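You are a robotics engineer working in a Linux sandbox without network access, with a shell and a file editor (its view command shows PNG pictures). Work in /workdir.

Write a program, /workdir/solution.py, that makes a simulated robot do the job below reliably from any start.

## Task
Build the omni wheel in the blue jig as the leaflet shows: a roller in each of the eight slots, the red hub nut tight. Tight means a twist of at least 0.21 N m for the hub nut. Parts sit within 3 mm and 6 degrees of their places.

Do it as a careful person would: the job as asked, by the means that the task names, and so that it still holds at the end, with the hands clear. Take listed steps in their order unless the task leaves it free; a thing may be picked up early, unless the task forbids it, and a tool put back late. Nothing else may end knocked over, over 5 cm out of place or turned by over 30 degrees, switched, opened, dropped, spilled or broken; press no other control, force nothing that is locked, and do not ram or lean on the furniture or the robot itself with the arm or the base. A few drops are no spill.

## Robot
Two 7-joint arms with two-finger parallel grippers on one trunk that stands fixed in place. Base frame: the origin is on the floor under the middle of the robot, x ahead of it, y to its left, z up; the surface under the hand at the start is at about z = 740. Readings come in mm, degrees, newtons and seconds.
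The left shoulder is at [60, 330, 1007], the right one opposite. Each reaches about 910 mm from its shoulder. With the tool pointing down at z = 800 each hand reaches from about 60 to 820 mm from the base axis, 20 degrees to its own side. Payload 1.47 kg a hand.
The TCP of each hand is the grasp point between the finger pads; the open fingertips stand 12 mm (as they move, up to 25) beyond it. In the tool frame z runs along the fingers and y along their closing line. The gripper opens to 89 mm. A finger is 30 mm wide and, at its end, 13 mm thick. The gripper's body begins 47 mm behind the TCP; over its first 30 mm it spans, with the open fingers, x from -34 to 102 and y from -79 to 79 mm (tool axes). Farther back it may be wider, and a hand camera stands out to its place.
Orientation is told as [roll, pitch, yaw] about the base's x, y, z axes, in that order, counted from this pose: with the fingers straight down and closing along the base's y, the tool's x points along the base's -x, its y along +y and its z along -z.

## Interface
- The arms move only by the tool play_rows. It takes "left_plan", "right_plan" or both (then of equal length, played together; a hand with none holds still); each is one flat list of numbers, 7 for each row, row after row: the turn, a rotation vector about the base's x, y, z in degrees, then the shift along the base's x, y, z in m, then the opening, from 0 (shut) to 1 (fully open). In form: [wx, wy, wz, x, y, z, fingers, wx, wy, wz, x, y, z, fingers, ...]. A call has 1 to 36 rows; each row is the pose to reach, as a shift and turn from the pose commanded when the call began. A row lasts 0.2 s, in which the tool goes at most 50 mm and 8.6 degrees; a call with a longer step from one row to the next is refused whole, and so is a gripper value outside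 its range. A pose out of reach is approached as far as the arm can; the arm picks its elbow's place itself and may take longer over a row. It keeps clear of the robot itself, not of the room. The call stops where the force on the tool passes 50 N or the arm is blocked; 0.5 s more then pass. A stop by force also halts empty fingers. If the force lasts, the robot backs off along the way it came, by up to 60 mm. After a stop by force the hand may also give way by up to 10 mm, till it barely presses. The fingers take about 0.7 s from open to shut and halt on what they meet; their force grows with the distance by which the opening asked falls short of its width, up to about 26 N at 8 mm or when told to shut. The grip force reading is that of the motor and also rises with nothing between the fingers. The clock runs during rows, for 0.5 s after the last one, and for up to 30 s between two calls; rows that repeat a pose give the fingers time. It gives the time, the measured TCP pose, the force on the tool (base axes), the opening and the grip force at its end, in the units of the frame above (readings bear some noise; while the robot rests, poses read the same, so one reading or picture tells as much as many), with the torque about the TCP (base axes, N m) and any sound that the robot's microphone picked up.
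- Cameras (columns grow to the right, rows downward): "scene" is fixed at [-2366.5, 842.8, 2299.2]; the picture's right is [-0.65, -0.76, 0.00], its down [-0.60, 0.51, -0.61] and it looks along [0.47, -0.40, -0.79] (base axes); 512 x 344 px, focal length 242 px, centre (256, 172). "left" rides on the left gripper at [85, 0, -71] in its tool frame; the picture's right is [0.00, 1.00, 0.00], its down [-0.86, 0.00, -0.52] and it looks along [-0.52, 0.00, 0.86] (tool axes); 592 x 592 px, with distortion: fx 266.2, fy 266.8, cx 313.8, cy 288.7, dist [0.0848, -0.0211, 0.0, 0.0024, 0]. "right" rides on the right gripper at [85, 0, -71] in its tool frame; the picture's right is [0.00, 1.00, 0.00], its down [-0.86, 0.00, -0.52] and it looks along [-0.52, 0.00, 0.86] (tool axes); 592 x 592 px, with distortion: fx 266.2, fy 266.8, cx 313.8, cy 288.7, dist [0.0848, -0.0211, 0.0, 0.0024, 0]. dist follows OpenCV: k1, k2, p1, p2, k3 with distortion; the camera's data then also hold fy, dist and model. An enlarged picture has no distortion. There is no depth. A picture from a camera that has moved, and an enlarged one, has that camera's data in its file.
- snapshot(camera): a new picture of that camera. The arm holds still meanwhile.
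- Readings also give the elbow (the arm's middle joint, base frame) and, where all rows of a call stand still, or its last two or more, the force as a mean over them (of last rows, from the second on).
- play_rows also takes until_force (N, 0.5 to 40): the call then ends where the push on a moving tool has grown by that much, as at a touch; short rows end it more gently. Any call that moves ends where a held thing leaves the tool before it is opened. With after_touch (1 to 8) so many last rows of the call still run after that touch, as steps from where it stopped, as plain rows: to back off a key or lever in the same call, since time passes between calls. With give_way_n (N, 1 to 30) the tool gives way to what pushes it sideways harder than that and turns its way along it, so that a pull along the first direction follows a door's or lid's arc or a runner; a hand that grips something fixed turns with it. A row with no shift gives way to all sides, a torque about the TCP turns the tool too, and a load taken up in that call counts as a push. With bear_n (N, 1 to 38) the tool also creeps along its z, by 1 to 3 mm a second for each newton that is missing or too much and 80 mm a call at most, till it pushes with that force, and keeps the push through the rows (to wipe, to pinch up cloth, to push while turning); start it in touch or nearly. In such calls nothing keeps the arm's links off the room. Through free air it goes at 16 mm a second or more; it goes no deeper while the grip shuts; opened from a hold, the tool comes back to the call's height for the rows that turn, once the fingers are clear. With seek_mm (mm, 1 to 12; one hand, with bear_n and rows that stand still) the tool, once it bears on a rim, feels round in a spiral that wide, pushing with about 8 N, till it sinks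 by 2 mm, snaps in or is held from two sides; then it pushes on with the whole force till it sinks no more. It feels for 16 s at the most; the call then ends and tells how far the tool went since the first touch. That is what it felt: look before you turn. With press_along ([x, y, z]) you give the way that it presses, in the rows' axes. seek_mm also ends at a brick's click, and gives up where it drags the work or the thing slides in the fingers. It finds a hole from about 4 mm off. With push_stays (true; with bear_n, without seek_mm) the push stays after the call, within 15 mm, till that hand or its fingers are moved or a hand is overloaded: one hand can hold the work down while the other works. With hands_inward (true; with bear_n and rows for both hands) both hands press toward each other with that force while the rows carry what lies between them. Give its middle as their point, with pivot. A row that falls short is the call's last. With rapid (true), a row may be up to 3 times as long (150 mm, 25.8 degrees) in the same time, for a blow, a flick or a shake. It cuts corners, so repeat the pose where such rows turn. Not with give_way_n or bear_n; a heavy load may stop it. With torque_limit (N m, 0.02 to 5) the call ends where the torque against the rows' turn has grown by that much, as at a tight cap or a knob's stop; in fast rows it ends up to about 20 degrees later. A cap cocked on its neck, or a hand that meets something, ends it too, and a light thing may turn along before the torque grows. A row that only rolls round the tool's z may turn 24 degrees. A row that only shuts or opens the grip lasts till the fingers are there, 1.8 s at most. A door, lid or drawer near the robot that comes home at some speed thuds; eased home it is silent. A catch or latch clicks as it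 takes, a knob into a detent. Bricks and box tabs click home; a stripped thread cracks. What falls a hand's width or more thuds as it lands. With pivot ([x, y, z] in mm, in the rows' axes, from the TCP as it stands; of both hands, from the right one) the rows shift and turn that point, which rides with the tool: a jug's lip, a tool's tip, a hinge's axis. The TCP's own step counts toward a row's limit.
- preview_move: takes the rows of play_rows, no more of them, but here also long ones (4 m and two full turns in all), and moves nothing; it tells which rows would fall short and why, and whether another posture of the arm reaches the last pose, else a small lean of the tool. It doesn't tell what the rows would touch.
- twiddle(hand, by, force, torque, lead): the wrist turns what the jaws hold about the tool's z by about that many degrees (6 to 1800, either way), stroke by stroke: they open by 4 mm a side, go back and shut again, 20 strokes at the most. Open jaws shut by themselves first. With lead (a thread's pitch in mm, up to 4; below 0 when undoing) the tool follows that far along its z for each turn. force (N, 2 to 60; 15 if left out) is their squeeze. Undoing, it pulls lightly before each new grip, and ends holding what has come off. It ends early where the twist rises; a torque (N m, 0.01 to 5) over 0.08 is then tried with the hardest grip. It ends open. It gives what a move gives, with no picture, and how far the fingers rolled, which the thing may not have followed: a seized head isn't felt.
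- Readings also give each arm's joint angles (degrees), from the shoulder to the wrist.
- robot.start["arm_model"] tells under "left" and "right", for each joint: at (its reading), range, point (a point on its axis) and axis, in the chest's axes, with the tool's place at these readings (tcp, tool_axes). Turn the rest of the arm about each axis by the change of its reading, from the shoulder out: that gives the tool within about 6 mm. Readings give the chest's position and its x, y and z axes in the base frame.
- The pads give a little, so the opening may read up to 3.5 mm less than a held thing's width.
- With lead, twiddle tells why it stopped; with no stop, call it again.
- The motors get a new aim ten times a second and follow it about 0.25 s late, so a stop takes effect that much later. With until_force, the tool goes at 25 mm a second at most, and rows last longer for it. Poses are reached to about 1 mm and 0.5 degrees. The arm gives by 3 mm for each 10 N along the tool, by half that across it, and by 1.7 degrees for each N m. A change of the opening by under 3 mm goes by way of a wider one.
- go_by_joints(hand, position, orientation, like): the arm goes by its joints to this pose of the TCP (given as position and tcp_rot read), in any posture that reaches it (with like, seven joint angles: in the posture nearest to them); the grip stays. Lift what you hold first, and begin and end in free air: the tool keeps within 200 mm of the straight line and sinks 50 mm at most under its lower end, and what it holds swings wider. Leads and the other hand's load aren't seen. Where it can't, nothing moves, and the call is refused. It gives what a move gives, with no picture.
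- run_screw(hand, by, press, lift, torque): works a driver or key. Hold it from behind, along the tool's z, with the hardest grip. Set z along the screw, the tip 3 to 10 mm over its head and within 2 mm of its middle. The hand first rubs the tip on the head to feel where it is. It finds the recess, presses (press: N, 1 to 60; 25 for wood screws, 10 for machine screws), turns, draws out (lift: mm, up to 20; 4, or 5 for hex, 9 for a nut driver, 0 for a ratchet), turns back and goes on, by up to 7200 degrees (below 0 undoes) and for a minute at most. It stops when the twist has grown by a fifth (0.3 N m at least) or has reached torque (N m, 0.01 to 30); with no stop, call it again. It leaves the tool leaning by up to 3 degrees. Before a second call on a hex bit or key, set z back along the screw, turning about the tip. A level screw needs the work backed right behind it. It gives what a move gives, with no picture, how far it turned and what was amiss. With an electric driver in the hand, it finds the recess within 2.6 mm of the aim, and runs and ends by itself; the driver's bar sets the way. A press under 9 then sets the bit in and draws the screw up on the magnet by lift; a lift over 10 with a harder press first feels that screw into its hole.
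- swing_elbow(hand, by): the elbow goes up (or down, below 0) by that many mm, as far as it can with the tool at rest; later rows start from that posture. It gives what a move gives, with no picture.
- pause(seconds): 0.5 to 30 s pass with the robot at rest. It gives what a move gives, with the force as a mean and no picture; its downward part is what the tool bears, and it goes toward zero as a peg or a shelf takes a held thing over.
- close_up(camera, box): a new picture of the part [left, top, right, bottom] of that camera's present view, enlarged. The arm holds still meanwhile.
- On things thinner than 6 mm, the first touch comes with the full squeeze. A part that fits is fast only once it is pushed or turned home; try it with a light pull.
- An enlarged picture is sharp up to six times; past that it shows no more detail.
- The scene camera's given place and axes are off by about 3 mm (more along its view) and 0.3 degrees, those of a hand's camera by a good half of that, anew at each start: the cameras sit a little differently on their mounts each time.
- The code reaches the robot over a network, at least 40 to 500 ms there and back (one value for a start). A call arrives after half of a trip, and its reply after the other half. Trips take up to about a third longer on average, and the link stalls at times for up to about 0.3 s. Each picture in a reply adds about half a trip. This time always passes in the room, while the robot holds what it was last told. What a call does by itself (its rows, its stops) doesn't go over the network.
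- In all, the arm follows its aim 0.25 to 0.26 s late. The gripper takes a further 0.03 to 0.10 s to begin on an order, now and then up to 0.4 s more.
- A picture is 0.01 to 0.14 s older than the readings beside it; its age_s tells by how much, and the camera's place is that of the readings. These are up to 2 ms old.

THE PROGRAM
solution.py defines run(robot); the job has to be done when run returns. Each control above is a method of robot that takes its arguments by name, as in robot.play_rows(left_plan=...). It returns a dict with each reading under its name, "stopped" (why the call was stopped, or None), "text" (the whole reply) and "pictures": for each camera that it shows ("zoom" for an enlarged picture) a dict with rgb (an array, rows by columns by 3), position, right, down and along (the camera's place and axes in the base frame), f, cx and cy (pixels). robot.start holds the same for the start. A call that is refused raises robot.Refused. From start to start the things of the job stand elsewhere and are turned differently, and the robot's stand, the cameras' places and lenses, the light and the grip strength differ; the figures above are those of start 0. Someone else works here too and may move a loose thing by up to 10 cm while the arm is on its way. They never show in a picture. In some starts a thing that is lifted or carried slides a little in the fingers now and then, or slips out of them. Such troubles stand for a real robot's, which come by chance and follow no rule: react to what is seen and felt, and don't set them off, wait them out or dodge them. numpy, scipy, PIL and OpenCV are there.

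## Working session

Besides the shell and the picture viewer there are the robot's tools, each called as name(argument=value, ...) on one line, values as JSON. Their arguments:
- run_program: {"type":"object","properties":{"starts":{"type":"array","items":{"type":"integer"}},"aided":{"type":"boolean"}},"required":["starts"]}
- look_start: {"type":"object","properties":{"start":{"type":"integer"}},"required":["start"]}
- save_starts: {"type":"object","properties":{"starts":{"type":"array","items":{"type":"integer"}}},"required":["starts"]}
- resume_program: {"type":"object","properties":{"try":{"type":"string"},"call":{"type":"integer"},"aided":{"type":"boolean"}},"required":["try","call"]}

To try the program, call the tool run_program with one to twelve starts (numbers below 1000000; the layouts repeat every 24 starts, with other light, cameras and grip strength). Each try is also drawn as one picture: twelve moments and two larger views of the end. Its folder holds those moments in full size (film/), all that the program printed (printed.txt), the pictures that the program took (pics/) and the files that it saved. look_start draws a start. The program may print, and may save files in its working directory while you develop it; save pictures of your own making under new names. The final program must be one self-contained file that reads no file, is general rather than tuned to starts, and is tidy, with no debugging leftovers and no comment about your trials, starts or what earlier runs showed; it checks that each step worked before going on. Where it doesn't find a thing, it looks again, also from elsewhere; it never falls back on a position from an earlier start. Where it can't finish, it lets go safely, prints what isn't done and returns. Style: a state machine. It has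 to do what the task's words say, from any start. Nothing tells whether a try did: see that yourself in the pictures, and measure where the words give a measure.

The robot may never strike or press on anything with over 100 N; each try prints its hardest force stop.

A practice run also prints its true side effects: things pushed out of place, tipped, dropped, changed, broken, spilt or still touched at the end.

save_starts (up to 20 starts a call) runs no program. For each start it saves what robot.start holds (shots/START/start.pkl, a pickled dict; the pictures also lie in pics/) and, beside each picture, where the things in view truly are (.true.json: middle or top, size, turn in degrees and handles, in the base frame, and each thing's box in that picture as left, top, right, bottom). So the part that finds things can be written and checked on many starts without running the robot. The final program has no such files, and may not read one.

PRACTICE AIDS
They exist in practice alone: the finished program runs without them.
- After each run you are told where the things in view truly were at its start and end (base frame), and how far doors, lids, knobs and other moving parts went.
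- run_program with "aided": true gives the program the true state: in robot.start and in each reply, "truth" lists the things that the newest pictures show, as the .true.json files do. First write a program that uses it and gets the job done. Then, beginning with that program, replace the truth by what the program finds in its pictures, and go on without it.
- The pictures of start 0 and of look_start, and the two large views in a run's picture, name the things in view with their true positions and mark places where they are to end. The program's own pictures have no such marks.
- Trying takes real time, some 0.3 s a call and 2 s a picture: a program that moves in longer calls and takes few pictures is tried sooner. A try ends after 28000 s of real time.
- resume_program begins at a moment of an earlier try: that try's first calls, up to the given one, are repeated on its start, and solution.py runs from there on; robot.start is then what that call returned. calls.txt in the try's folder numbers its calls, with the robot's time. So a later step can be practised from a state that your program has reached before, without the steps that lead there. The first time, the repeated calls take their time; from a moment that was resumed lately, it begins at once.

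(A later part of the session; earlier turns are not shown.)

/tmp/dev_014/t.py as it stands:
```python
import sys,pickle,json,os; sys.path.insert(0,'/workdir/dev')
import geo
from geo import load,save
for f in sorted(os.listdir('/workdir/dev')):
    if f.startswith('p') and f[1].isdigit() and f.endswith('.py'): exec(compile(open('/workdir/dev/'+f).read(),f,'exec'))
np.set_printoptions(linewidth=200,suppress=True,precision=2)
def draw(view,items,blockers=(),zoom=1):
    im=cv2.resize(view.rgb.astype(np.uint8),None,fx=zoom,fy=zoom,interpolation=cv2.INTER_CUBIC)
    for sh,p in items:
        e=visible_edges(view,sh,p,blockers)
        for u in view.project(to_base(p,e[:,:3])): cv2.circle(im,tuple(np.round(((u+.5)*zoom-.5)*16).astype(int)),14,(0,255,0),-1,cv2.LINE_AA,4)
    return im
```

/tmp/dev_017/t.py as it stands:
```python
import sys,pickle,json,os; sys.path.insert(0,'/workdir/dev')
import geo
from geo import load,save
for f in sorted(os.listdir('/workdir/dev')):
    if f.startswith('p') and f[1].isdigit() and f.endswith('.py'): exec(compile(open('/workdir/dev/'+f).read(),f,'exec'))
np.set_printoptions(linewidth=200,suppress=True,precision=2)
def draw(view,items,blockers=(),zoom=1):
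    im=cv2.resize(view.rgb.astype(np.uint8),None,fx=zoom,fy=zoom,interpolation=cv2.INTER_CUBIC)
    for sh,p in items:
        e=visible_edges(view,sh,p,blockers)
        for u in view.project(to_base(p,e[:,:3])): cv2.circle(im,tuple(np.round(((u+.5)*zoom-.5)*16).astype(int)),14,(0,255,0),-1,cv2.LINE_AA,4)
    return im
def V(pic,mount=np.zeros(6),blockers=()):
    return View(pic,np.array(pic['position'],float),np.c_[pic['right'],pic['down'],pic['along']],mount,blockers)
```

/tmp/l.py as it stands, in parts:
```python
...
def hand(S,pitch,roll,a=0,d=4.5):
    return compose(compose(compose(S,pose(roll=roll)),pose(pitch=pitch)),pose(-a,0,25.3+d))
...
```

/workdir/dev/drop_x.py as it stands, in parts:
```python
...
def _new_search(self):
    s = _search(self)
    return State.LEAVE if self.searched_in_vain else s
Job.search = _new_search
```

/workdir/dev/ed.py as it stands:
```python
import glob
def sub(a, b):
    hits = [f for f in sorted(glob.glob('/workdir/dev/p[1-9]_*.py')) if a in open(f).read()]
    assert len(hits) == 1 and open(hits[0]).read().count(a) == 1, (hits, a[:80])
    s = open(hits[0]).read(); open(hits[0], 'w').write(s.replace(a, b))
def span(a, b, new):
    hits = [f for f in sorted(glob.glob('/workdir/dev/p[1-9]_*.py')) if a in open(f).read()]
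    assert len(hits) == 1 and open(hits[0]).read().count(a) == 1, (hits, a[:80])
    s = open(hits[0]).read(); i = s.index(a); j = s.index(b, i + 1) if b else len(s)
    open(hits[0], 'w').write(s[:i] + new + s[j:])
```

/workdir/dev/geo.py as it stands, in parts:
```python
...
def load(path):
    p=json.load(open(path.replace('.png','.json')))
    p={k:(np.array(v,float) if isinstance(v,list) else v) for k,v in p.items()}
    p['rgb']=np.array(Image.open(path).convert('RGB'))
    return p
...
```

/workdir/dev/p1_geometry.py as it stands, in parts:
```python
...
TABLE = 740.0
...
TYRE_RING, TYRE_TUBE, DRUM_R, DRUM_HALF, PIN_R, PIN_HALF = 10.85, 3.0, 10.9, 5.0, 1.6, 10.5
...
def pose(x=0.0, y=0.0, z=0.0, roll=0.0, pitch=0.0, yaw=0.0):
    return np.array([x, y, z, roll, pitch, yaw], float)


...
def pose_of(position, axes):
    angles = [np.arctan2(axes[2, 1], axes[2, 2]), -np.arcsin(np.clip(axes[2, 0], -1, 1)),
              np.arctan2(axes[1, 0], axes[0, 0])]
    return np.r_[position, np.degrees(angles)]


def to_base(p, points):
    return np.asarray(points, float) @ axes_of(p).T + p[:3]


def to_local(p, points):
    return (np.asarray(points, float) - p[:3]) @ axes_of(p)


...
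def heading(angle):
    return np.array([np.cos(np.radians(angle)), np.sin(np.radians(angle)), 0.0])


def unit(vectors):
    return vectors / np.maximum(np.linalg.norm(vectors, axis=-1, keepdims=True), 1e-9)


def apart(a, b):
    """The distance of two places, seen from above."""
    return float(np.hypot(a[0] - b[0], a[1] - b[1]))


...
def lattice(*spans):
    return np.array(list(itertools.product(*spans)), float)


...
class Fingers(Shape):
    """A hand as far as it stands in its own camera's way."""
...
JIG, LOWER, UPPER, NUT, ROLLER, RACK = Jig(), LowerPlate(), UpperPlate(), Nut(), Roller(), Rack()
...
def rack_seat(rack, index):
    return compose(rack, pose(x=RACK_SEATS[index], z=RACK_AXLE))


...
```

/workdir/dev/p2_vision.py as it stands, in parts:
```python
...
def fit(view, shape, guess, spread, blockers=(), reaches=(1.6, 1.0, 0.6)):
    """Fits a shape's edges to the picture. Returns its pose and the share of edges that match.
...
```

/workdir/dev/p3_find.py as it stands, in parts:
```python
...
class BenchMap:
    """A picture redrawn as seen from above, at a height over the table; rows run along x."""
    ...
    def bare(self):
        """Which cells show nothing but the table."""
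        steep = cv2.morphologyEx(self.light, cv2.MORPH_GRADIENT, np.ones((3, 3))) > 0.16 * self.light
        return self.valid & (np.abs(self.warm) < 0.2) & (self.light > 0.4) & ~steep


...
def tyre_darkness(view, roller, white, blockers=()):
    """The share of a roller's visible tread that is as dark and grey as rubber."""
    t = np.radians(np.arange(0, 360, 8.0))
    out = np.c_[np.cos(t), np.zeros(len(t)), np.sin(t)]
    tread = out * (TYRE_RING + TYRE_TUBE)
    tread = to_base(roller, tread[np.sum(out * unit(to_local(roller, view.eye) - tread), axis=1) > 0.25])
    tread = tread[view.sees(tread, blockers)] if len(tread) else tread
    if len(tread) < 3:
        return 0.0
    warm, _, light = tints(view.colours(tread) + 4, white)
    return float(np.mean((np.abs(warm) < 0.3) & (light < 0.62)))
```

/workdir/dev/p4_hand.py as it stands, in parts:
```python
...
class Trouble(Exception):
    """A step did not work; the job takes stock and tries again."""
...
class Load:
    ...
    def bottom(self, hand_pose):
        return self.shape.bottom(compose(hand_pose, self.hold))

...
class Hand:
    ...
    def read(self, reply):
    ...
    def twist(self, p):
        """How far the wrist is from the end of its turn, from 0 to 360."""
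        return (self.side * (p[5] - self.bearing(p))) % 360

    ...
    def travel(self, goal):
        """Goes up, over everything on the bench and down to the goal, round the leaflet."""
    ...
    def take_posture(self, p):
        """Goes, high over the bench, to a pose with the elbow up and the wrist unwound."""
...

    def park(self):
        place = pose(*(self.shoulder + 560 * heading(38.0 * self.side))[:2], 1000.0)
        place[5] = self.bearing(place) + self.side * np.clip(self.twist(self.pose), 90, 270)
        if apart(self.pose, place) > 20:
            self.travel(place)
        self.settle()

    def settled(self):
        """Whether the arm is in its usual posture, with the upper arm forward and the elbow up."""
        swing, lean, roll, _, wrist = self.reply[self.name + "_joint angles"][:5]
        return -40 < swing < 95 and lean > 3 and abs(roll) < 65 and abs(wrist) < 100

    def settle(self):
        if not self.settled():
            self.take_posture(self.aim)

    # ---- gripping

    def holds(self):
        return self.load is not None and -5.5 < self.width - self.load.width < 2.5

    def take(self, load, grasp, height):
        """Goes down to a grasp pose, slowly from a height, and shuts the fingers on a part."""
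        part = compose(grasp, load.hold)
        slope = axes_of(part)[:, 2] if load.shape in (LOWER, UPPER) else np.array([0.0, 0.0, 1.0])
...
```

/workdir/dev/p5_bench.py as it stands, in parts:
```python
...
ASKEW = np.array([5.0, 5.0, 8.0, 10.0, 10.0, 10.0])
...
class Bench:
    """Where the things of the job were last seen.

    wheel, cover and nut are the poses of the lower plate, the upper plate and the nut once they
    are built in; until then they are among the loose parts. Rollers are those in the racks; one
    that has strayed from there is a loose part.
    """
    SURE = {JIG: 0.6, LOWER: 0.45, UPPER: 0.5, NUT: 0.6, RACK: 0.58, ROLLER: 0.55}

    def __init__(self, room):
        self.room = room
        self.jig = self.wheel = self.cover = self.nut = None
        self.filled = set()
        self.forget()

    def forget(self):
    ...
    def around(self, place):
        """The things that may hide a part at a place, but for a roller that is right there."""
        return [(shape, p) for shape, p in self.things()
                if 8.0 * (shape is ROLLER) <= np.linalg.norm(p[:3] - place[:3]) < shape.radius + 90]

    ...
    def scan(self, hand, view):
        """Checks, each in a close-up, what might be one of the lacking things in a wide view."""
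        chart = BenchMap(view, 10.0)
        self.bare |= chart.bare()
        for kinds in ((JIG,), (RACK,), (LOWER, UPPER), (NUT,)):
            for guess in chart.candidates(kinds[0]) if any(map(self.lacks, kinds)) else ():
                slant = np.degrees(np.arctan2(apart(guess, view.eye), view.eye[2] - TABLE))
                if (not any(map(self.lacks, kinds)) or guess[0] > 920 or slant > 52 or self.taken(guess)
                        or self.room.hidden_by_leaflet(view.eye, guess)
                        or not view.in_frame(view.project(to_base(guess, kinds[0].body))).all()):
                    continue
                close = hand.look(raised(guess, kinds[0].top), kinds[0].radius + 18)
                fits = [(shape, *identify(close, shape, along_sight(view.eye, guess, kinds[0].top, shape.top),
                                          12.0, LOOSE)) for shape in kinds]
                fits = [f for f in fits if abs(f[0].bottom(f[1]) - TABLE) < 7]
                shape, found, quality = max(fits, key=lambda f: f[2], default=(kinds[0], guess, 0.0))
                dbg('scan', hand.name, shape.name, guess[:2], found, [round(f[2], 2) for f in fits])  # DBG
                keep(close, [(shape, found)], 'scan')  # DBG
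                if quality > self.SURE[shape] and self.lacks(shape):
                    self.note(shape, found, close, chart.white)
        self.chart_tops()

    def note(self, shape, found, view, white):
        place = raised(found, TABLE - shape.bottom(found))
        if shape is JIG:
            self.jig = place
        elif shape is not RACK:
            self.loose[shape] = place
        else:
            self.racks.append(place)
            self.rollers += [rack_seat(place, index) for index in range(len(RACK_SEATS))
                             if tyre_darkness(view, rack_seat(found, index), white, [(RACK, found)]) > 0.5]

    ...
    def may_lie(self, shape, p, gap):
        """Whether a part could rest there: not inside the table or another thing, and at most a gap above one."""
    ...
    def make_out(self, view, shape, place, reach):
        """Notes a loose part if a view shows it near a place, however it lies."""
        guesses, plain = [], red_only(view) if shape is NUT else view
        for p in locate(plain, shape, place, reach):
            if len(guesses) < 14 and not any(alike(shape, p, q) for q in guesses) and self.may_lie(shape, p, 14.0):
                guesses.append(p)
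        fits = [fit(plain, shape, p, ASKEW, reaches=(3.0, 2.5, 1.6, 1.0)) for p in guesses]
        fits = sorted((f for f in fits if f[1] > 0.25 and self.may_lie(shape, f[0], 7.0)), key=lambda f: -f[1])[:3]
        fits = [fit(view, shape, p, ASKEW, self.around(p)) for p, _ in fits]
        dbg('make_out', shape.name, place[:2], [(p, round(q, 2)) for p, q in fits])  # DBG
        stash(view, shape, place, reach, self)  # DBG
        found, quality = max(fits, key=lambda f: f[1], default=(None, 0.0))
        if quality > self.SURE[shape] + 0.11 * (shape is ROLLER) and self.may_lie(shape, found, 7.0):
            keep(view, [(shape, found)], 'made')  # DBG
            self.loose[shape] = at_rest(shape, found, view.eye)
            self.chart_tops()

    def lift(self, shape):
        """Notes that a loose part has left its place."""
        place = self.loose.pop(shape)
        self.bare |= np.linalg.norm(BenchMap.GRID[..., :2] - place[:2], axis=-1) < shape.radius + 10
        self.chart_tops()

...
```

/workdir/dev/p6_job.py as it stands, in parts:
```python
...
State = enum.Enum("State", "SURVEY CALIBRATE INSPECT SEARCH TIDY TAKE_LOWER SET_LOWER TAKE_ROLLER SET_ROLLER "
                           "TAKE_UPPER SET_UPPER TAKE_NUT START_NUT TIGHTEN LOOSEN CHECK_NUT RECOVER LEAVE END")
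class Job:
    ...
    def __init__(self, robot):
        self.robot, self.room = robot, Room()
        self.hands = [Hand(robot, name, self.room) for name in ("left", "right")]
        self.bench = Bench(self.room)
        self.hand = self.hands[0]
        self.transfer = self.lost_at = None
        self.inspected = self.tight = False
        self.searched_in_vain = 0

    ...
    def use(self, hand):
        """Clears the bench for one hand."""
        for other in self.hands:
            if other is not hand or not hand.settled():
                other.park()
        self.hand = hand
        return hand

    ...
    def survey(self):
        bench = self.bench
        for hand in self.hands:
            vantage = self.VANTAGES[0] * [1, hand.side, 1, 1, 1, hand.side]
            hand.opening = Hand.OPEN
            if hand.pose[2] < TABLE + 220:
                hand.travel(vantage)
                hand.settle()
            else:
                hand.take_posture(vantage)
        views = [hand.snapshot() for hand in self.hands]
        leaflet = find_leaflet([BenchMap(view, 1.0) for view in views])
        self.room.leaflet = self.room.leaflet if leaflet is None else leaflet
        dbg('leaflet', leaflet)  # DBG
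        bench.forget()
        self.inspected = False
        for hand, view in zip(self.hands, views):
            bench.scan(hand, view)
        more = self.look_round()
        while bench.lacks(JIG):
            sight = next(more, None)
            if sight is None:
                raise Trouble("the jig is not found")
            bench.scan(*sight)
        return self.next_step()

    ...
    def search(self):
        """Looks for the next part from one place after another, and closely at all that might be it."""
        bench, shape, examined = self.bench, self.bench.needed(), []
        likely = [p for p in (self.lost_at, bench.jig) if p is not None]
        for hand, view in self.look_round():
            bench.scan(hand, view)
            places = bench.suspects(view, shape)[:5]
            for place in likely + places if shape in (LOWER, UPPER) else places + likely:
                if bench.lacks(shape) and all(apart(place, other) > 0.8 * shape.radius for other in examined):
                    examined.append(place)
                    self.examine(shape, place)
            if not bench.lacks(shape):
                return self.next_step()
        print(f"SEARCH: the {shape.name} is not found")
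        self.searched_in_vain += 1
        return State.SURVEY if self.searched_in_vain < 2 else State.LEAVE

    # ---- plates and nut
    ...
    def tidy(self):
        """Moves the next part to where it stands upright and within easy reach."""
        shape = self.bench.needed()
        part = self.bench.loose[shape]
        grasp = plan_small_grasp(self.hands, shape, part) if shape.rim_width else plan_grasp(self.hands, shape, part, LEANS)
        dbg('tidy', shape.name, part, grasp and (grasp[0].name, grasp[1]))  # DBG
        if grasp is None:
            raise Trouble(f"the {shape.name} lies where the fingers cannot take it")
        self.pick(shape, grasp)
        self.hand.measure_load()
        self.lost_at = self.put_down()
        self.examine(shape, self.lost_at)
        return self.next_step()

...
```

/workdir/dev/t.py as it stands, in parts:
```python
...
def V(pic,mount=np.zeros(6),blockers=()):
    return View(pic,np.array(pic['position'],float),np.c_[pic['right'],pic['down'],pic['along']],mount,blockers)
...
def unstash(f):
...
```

View /tmp/m.png

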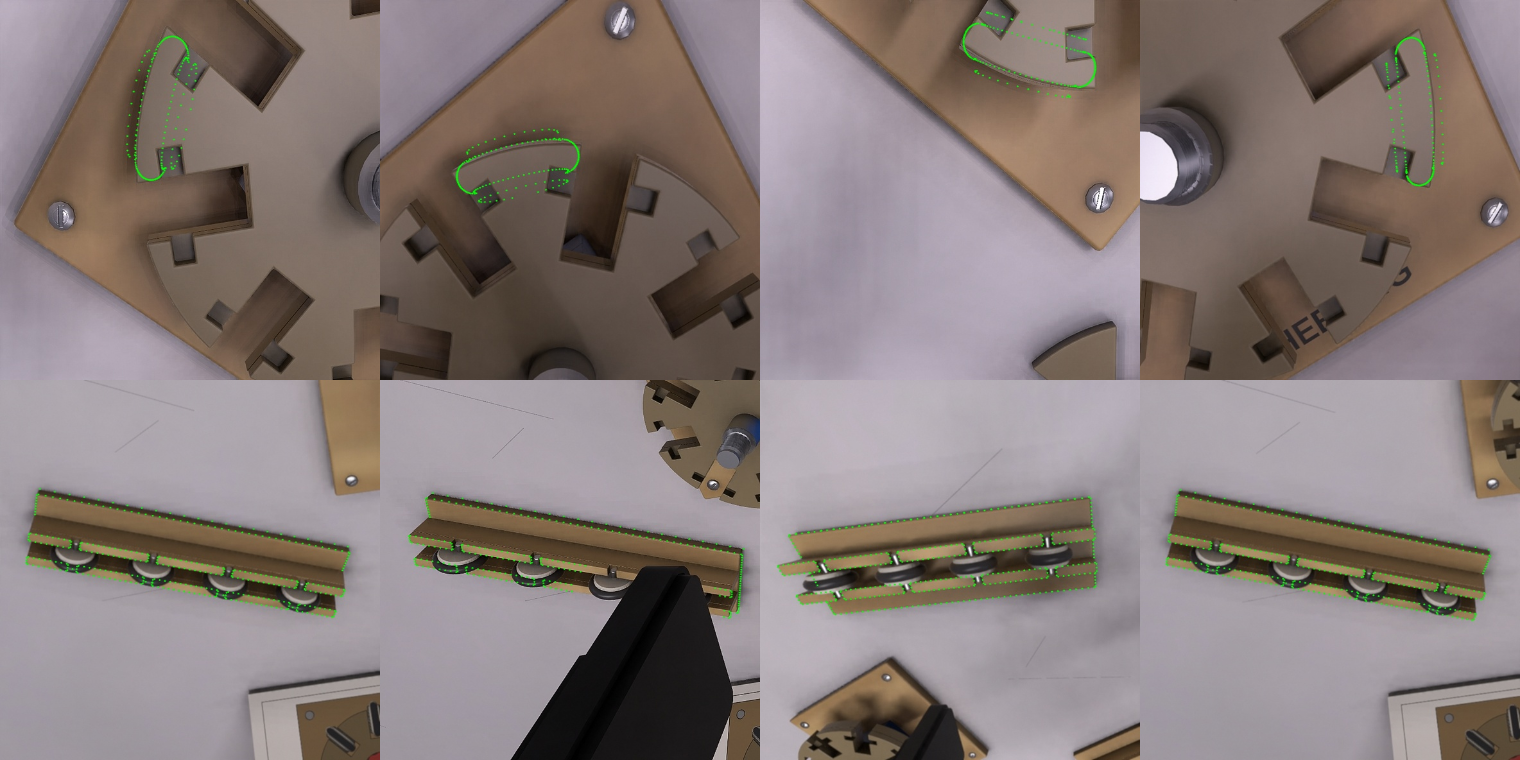

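```bash
cd /workdir; grep -n -E "^(STATE|put down|scan.*rack.*\[0\.[3-9])" runs/021_start7/log.txt | sed -E 's/ +/ /g' | awk '/SURVEY 159/{f=1} f' | head -24 | cut -c1-110; cat > /tmp/b.py <<'E'
exec(open('/workdir/dev/t.py').read())
import glob
from PIL import Image
rack=pose(774.5,-253,740,yaw=-113.6)
cells=BenchMap.cells(to_base(rack,lattice(np.arange(-88,89,4.),np.arange(-22,23,4.),[0])))
for f in sorted(glob.glob('/workdir/runs/021_start7/pics/*t.png'))[2:34]:
    pic=load(f); ax=np.c_[pic['right'],pic['down'],pic['along']]
    ea=np.c_[[0,1,0],[.86,0,.52],[.52,0,-.86]]; ea=np.c_[[0,1.,0],np.cross([.52,0,-.86],[0,1.,0]),[.52,0,-.86]]
    R=ax@np.linalg.inv(ea); u,_,vt=np.linalg.svd(R); R=u@vt
    p=pose_of(pic['position']-R@np.array([-85,0,71.]),R)
    c=BenchMap(V(pic,blockers=[(Fingers(89),p)]),10.)
    b=c.bare()[cells].mean()
    if b>0.05: print(f[-13:],p.round(),c.white,round(b,2))
E
python /tmp/b.py
```

```text
191:STATE SURVEY 159
197:scan right rack [ 773.7 -250.5] [ 775.35 -253.36 740.26 -0. 0. -113.58] [0.57]
198:scan right rack [ 556.58 -326.9 ] [ 557.13 -326.76 739.31 0. -0. -85.78] [0.68]
199:scan right rack [ 747.57 -308.8 ] [ 757.69 -297.64 738.52 0. -0. -113.56] [0.33]
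200:STATE INSPECT 170
213:STATE SEARCH 174
215:scan right rack [ 770.8 -253.6] [ 774.21 -252.26 741.67 0. -0. -113.5 ] [0.54]
220:scan right rack [ 773.54 -254.78] [ 774.21 -253.63 740.41 0. -0. -113.58] [0.84]
231:STATE TIDY 190
236:STATE RECOVER 192
239:STATE SURVEY 195
246:scan right rack [ 773.71 -250.5 ] [ 775.35 -252.9 740.39 -0. 0. -113.6 ] [0.56]
247:scan right rack [ 556.58 -326.9 ] [ 557.36 -326.45 739.06 0. -0. -85.78] [0.71]
248:scan right rack [ 747.57 -306.79] [ 757.65 -297.34 738.61 0. -0. -113.59] [0.33]
250:STATE INSPECT 208
263:STATE SEARCH 212
268:STATE TIDY 217
279:put down [ 732.29 -336.25 776.54 0.45 0. -104.93]
285:STATE TIDY 231
297:put down [ 756.25 -348. 771.61 0.16 -0.42 93.14]
302:scan right rack [ 771.99 -256.9 ] [ 771.46 -256.7 739.82 -0. -0. -113.15] [0.72]
305:STATE TIDY 248
316:put down [ 720.28 -383.81 753.6 0.06 0.61 105.5 ]
322:STATE TAKE_ROLLER 262
325_right.png [ 540. -168. 1081.   -0.  -10.  -10.] [205.06 197.   205.41] 0.06
```

```bash
cd /workdir; cat > /tmp/e.py <<'E'
import sys; sys.path.insert(0,'dev')
from ed import *
span('''    tread = out * (TYRE_RING + TYRE_TUBE)''','''    tread = tread[view.sees''','''    sight = unit(to_local(roller, view.eye))
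    normals = unit(out + sight * [0, 1, 0])
    tread = to_base(roller, (TYRE_RING * out + TYRE_TUBE * normals)[normals @ sight > 0.25])
''')
sub("RACK: 0.58,","RACK: 0.47,")
sub("        self.bare |= chart.bare()\n","        self.bare, self.white = self.bare | chart.bare(), chart.white\n")
sub("self.jig = self.wheel = self.cover = self.nut = None","self.jig = self.wheel = self.cover = self.nut = self.white = None")
sub("self.note(shape, found, close, chart.white)","self.note(shape, found, close)")
sub("def note(self, shape, found, view, white):","def note(self, shape, found, view):")
sub("rack_seat(found, index), white, [(RACK","rack_seat(found, index), self.white, [(RACK")
sub('''        fits = sorted((f for f in fits if f[1] > 0.25 and self.may_lie(shape, f[0], 7.0)), key=lambda f: -f[1])[:3]
        fits = [fit(view, shape, p, ASKEW, self.around(p)) for p, _ in fits]
''','''        fits = [(p, quality) for p, quality in fits if quality > 0.25 and self.may_lie(shape, p, 7.0)
                and (shape is not ROLLER or tyre_darkness(view, p, self.white, self.around(p)) > 0.6)]
        fits = [fit(view, shape, p, ASKEW, self.around(p)) for p, _ in sorted(fits, key=lambda f: -f[1])[:3]]
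''')
sub('''        self.bare |= np.linalg.norm(BenchMap.GRID[..., :2] - place[:2], axis=-1) < shape.radius + 10
''','''        if shape.bottom(place) < TABLE + 1:
            self.bare |= np.linalg.norm(BenchMap.GRID[..., :2] - place[:2], axis=-1) < shape.radius + 10
''')
# posture
span("    def park(self):","    # ---- gripping",'''    def park(self):
        self.settle()
        place = pose(*(self.shoulder + 560 * heading(38.0 * self.side))[:2], 1000.0)
        place[5] = self.bearing(place) + self.side * np.clip(self.twist(self.pose), 90, 270)
        if apart(self.pose, place) > 20:
            self.travel(place)

    def settle(self):
        """Brings the arm back to its usual posture, if it has left it, high up and away from the leaflet."""
        swing, lean, roll, _, wrist, bend = self.reply[self.name + "_joint angles"][:6]
        if -40 < swing < 95 and lean > 3 and abs(roll) < 65 and abs(wrist) < 100 and bend > -20:
            return
        bearing = self.bearing(self.aim)
        place = pose(*(self.shoulder + 460 * heading(bearing))[:2], 1020.0, yaw=bearing + 180 * self.side)
        try:
            self.travel(np.r_[place[:3], self.aim[3:]])
        except Trouble:
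            if self.pose[2] < TABLE + 170:
                raise
        self.take_posture(place)

''')
sub('''            if other is not hand or not hand.settled():
                other.park()
''','''            if other is not hand:
                other.park()
        hand.settle()
''')
sub('''            if hand.pose[2] < TABLE + 220:
                hand.travel(vantage)
                hand.settle()
''','''            if hand.pose[2] < TABLE + 220:
                hand.settle()
                hand.travel(vantage)
''')
sub("self.searched_in_vain = 0","self.failed_searches = 0")
sub('''        print(f"SEARCH: the {shape.name} is not found")
        self.searched_in_vain += 1
        return State.SURVEY if self.searched_in_vain < 2 else State.LEAVE
''','''        return self.start_over(f"the {shape.name} is not found")

    def start_over(self, reason):
        """Takes stock again when a part cannot be had, but not for ever."""
        print(reason.capitalize() + ".")
        self.failed_searches += 1
        return State.SURVEY if self.failed_searches < 3 else State.LEAVE
''')
sub('''            raise Trouble(f"the {shape.name} lies where the fingers cannot take it")''','''            return self.start_over(f"the {shape.name} lies where the fingers cannot take it")''')
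E
python /tmp/e.py; sed -i 's/searched_in_vain/failed_searches/' /tmp/x.py dev/drop_x.py
cat > /tmp/b.py <<'E'
exec(open('/workdir/dev/t.py').read())
import glob,re
for run in ('021_start12','021_start7','021_start0','021_start13'):
    W=[BenchMap(V(load(sorted(glob.glob(f'/workdir/runs/{run}/pics/*_{h}.png'))[1])),10.).white for h in ('left','right')]
    L=[l for l in open(f'/workdir/runs/{run}/log.txt') if l.startswith('make_out')]
    T,F=[],[]
    for f,l in zip(sorted(glob.glob(f'/workdir/runs/{run}/s0*.pkl')),L):
        m=re.findall(r'array\(\[([^\]]*)\]\), ([0-9.]*)',l)
        if not m: continue
        p,q=max(((np.array(eval(a)),float(b)) for a,b in m),key=lambda x:x[1])
        if q<0.6: continue
        v,sh,place,reach,b,truth=unstash(f)
        true=any('roller' in t['name'] and np.linalg.norm(p[:3]-t['centre'])<5 for t in truth)
        (T if true else F).append((q,)+tuple(round(tyre_darkness(v,p,w,b.around(p)),2) for w in W))
    print(run,'true',T,'\nfalse',F)
E
python /tmp/b.py
```

```text
021_start12 true [(0.87, 1.0, 1.0), (0.91, 1.0, 0.95), (0.88, 1.0, 1.0), (0.89, 1.0, 1.0), (0.89, 1.0, 1.0)] 
false [(0.89, 0.0, 0.0), (0.6, 0.11, 0.17), (0.76, 0.0, 0.0), (0.68, 0.0, 0.0), (0.6, 0.65, 0.65), (0.77, 0.0, 0.0), (0.62, 0.16, 0.21), (0.73, 0.0, 0.0), (0.69, 0.73, 0.73), (0.79, 0.0, 0.0), (0.61, 0.0, 0.05), (0.76, 0.0, 0.0)]
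021_start7 true [(0.94, 1.0, 1.0), (0.89, 1.0, 1.0), (0.88, 1.0, 1.0), (0.86, 0.89, 0.89), (0.83, 1.0, 1.0), (0.8, 1.0, 1.0), (0.82, 1.0, 1.0), (0.85, 0.84, 0.84), (0.91, 0.89, 0.89), (0.85, 1.0, 1.0), (0.92, 0.84, 0.84), (0.85, 1.0, 1.0), (0.85, 1.0, 1.0), (0.86, 1.0, 1.0), (0.87, 1.0, 1.0), (0.84, 1.0, 1.0)] 
false [(0.6, 0.17, 0.17), (0.71, 0.0, 0.0), (0.92, 0.0, 0.0), (0.92, 0.0, 0.0)]
021_start0 true [(0.83, 1.0, 1.0), (0.83, 1.0, 1.0), (0.81, 1.0, 1.0), (0.9, 1.0, 0.89), (0.87, 1.0, 1.0), (0.89, 1.0, 0.89), (0.9, 1.0, 1.0), (0.89, 1.0, 0.95)] 
false [(0.65, 0.0, 0.0)]
021_start13 true [(0.9, 1.0, 1.0), (0.87, 0.89, 1.0), (0.89, 1.0, 1.0), (0.87, 1.0, 1.0), (0.87, 1.0, 1.0), (0.87, 0.84, 1.0), (0.87, 1.0, 1.0), (0.89, 0.74, 0.89), (0.89, 1.0, 1.0), (0.91, 1.0, 1.0)] 
false [(0.7, 0.05, 0.05), (0.62, 0.0, 0.0)]
```

```bash
cd /workdir; ls; ls dev; wc -l dev/p*.py; cat dev/mk.sh; cat dev/dbg.py
```

```text
dev
pics
runs
shots
solution.py
start0
base.py
dbg.py
drop_x.py
ed.py
ev.sh
geo.py
layouts.pkl
lg.sh
mk.sh
mont.py
p1_geometry.py
p2_vision.py
p3_find.py
p4_hand.py
p5_bench.py
p6_job.py
t.py
  396 dev/p1_geometry.py
  225 dev/p2_vision.py
  170 dev/p3_find.py
  359 dev/p4_hand.py
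  364 dev/p5_bench.py
  549 dev/p6_job.py
 2063 total
#!/bin/bash
cd /workdir; cat dev/p[1-6]*.py dev/dbg.py "$@" > solution.py; python -c "import ast;ast.parse(open('/workdir/solution.py').read())"

import pickle, sys, time as _time  # DBG
_LOG = []  # DBG
def dbg(*a):  # DBG
    with open('log.txt', 'a') as f, np.printoptions(precision=2, suppress=True, linewidth=200): print(*a, file=f)  # DBG
def trace(hand, goal, error, reply, options):  # DBG
    text = [l[:200] for l in reply['text'].split('\n') if not l.startswith(('time', 'left_', 'right_', 'chest', 'left joints', 'right joints'))]  # DBG
    dbg(f"  #{CALLS[0]} {reply['time']:.1f} {hand.name[0]}", goal.round(1), 'err', error.round(1), 'F', hand.force, 'T', reply[hand.name + '_torque'], 'w', hand.width, 'J', [int(v) for v in reply[hand.name + '_joint angles'][:6]], options or '', text or '')  # DBG
CALLS = [0]  # DBG
class Counting:  # DBG
    def __init__(self, robot): self._r = robot; self.start = robot.start; self.Refused = robot.Refused  # DBG
    def __getattr__(self, name):  # DBG
        def call(**kw):  # DBG
            CALLS[0] += 1  # DBG
            out = getattr(self._r, name)(**kw)  # DBG
            for k, p in out.get('pictures', {}).items():  # DBG
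                p['call'] = CALLS[0]  # DBG
            if out.get('truth'): TRUTH[:] = [out['truth']]  # DBG
            return out  # DBG
        return call  # DBG
TRUTH = []  # DBG
KEPT = []  # DBG
def keep(view, items, tag):  # DBG
    KEPT.append((CALLS[0], tag))  # DBG
    im = view.rgb.astype(np.uint8)[..., ::-1].copy()  # DBG
    for sh, p in items:  # DBG
        e = visible_edges(view, sh, p)  # DBG
        for u in view.project(to_base(p, e[:, :3])): cv2.circle(im, tuple(int(v) for v in np.round(u * 16)), 12, (0, 255, 0), -1, cv2.LINE_AA, 4)  # DBG
    cv2.imwrite(f'k{CALLS[0]:04d}_{tag}.jpg', im)  # DBG
def stash(view, shape, place, reach, bench):  # DBG
    d = dict(view.__dict__); d['rgb'] = view.rgb.astype(np.uint8); d['blockers'] = [(getattr(s, 'width', s.name), p) for s, p in view.blockers]  # DBG
    pickle.dump((d, shape.name, place, reach, [(s.name, p) for s, p in bench.things()], TRUTH[:]), open(f's{CALLS[0]:04d}.pkl', 'wb'))  # DBG
    for t in TRUTH[0] if TRUTH else ():  # DBG
        if shape.name.split()[0] in t['name'] and 'rack' not in t['name'] and apart(t['centre'], place) < reach + 30: dbg('     truth', t['centre'], t['yaw'], t['tilt'], t['foot_top_z'])  # DBG
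```

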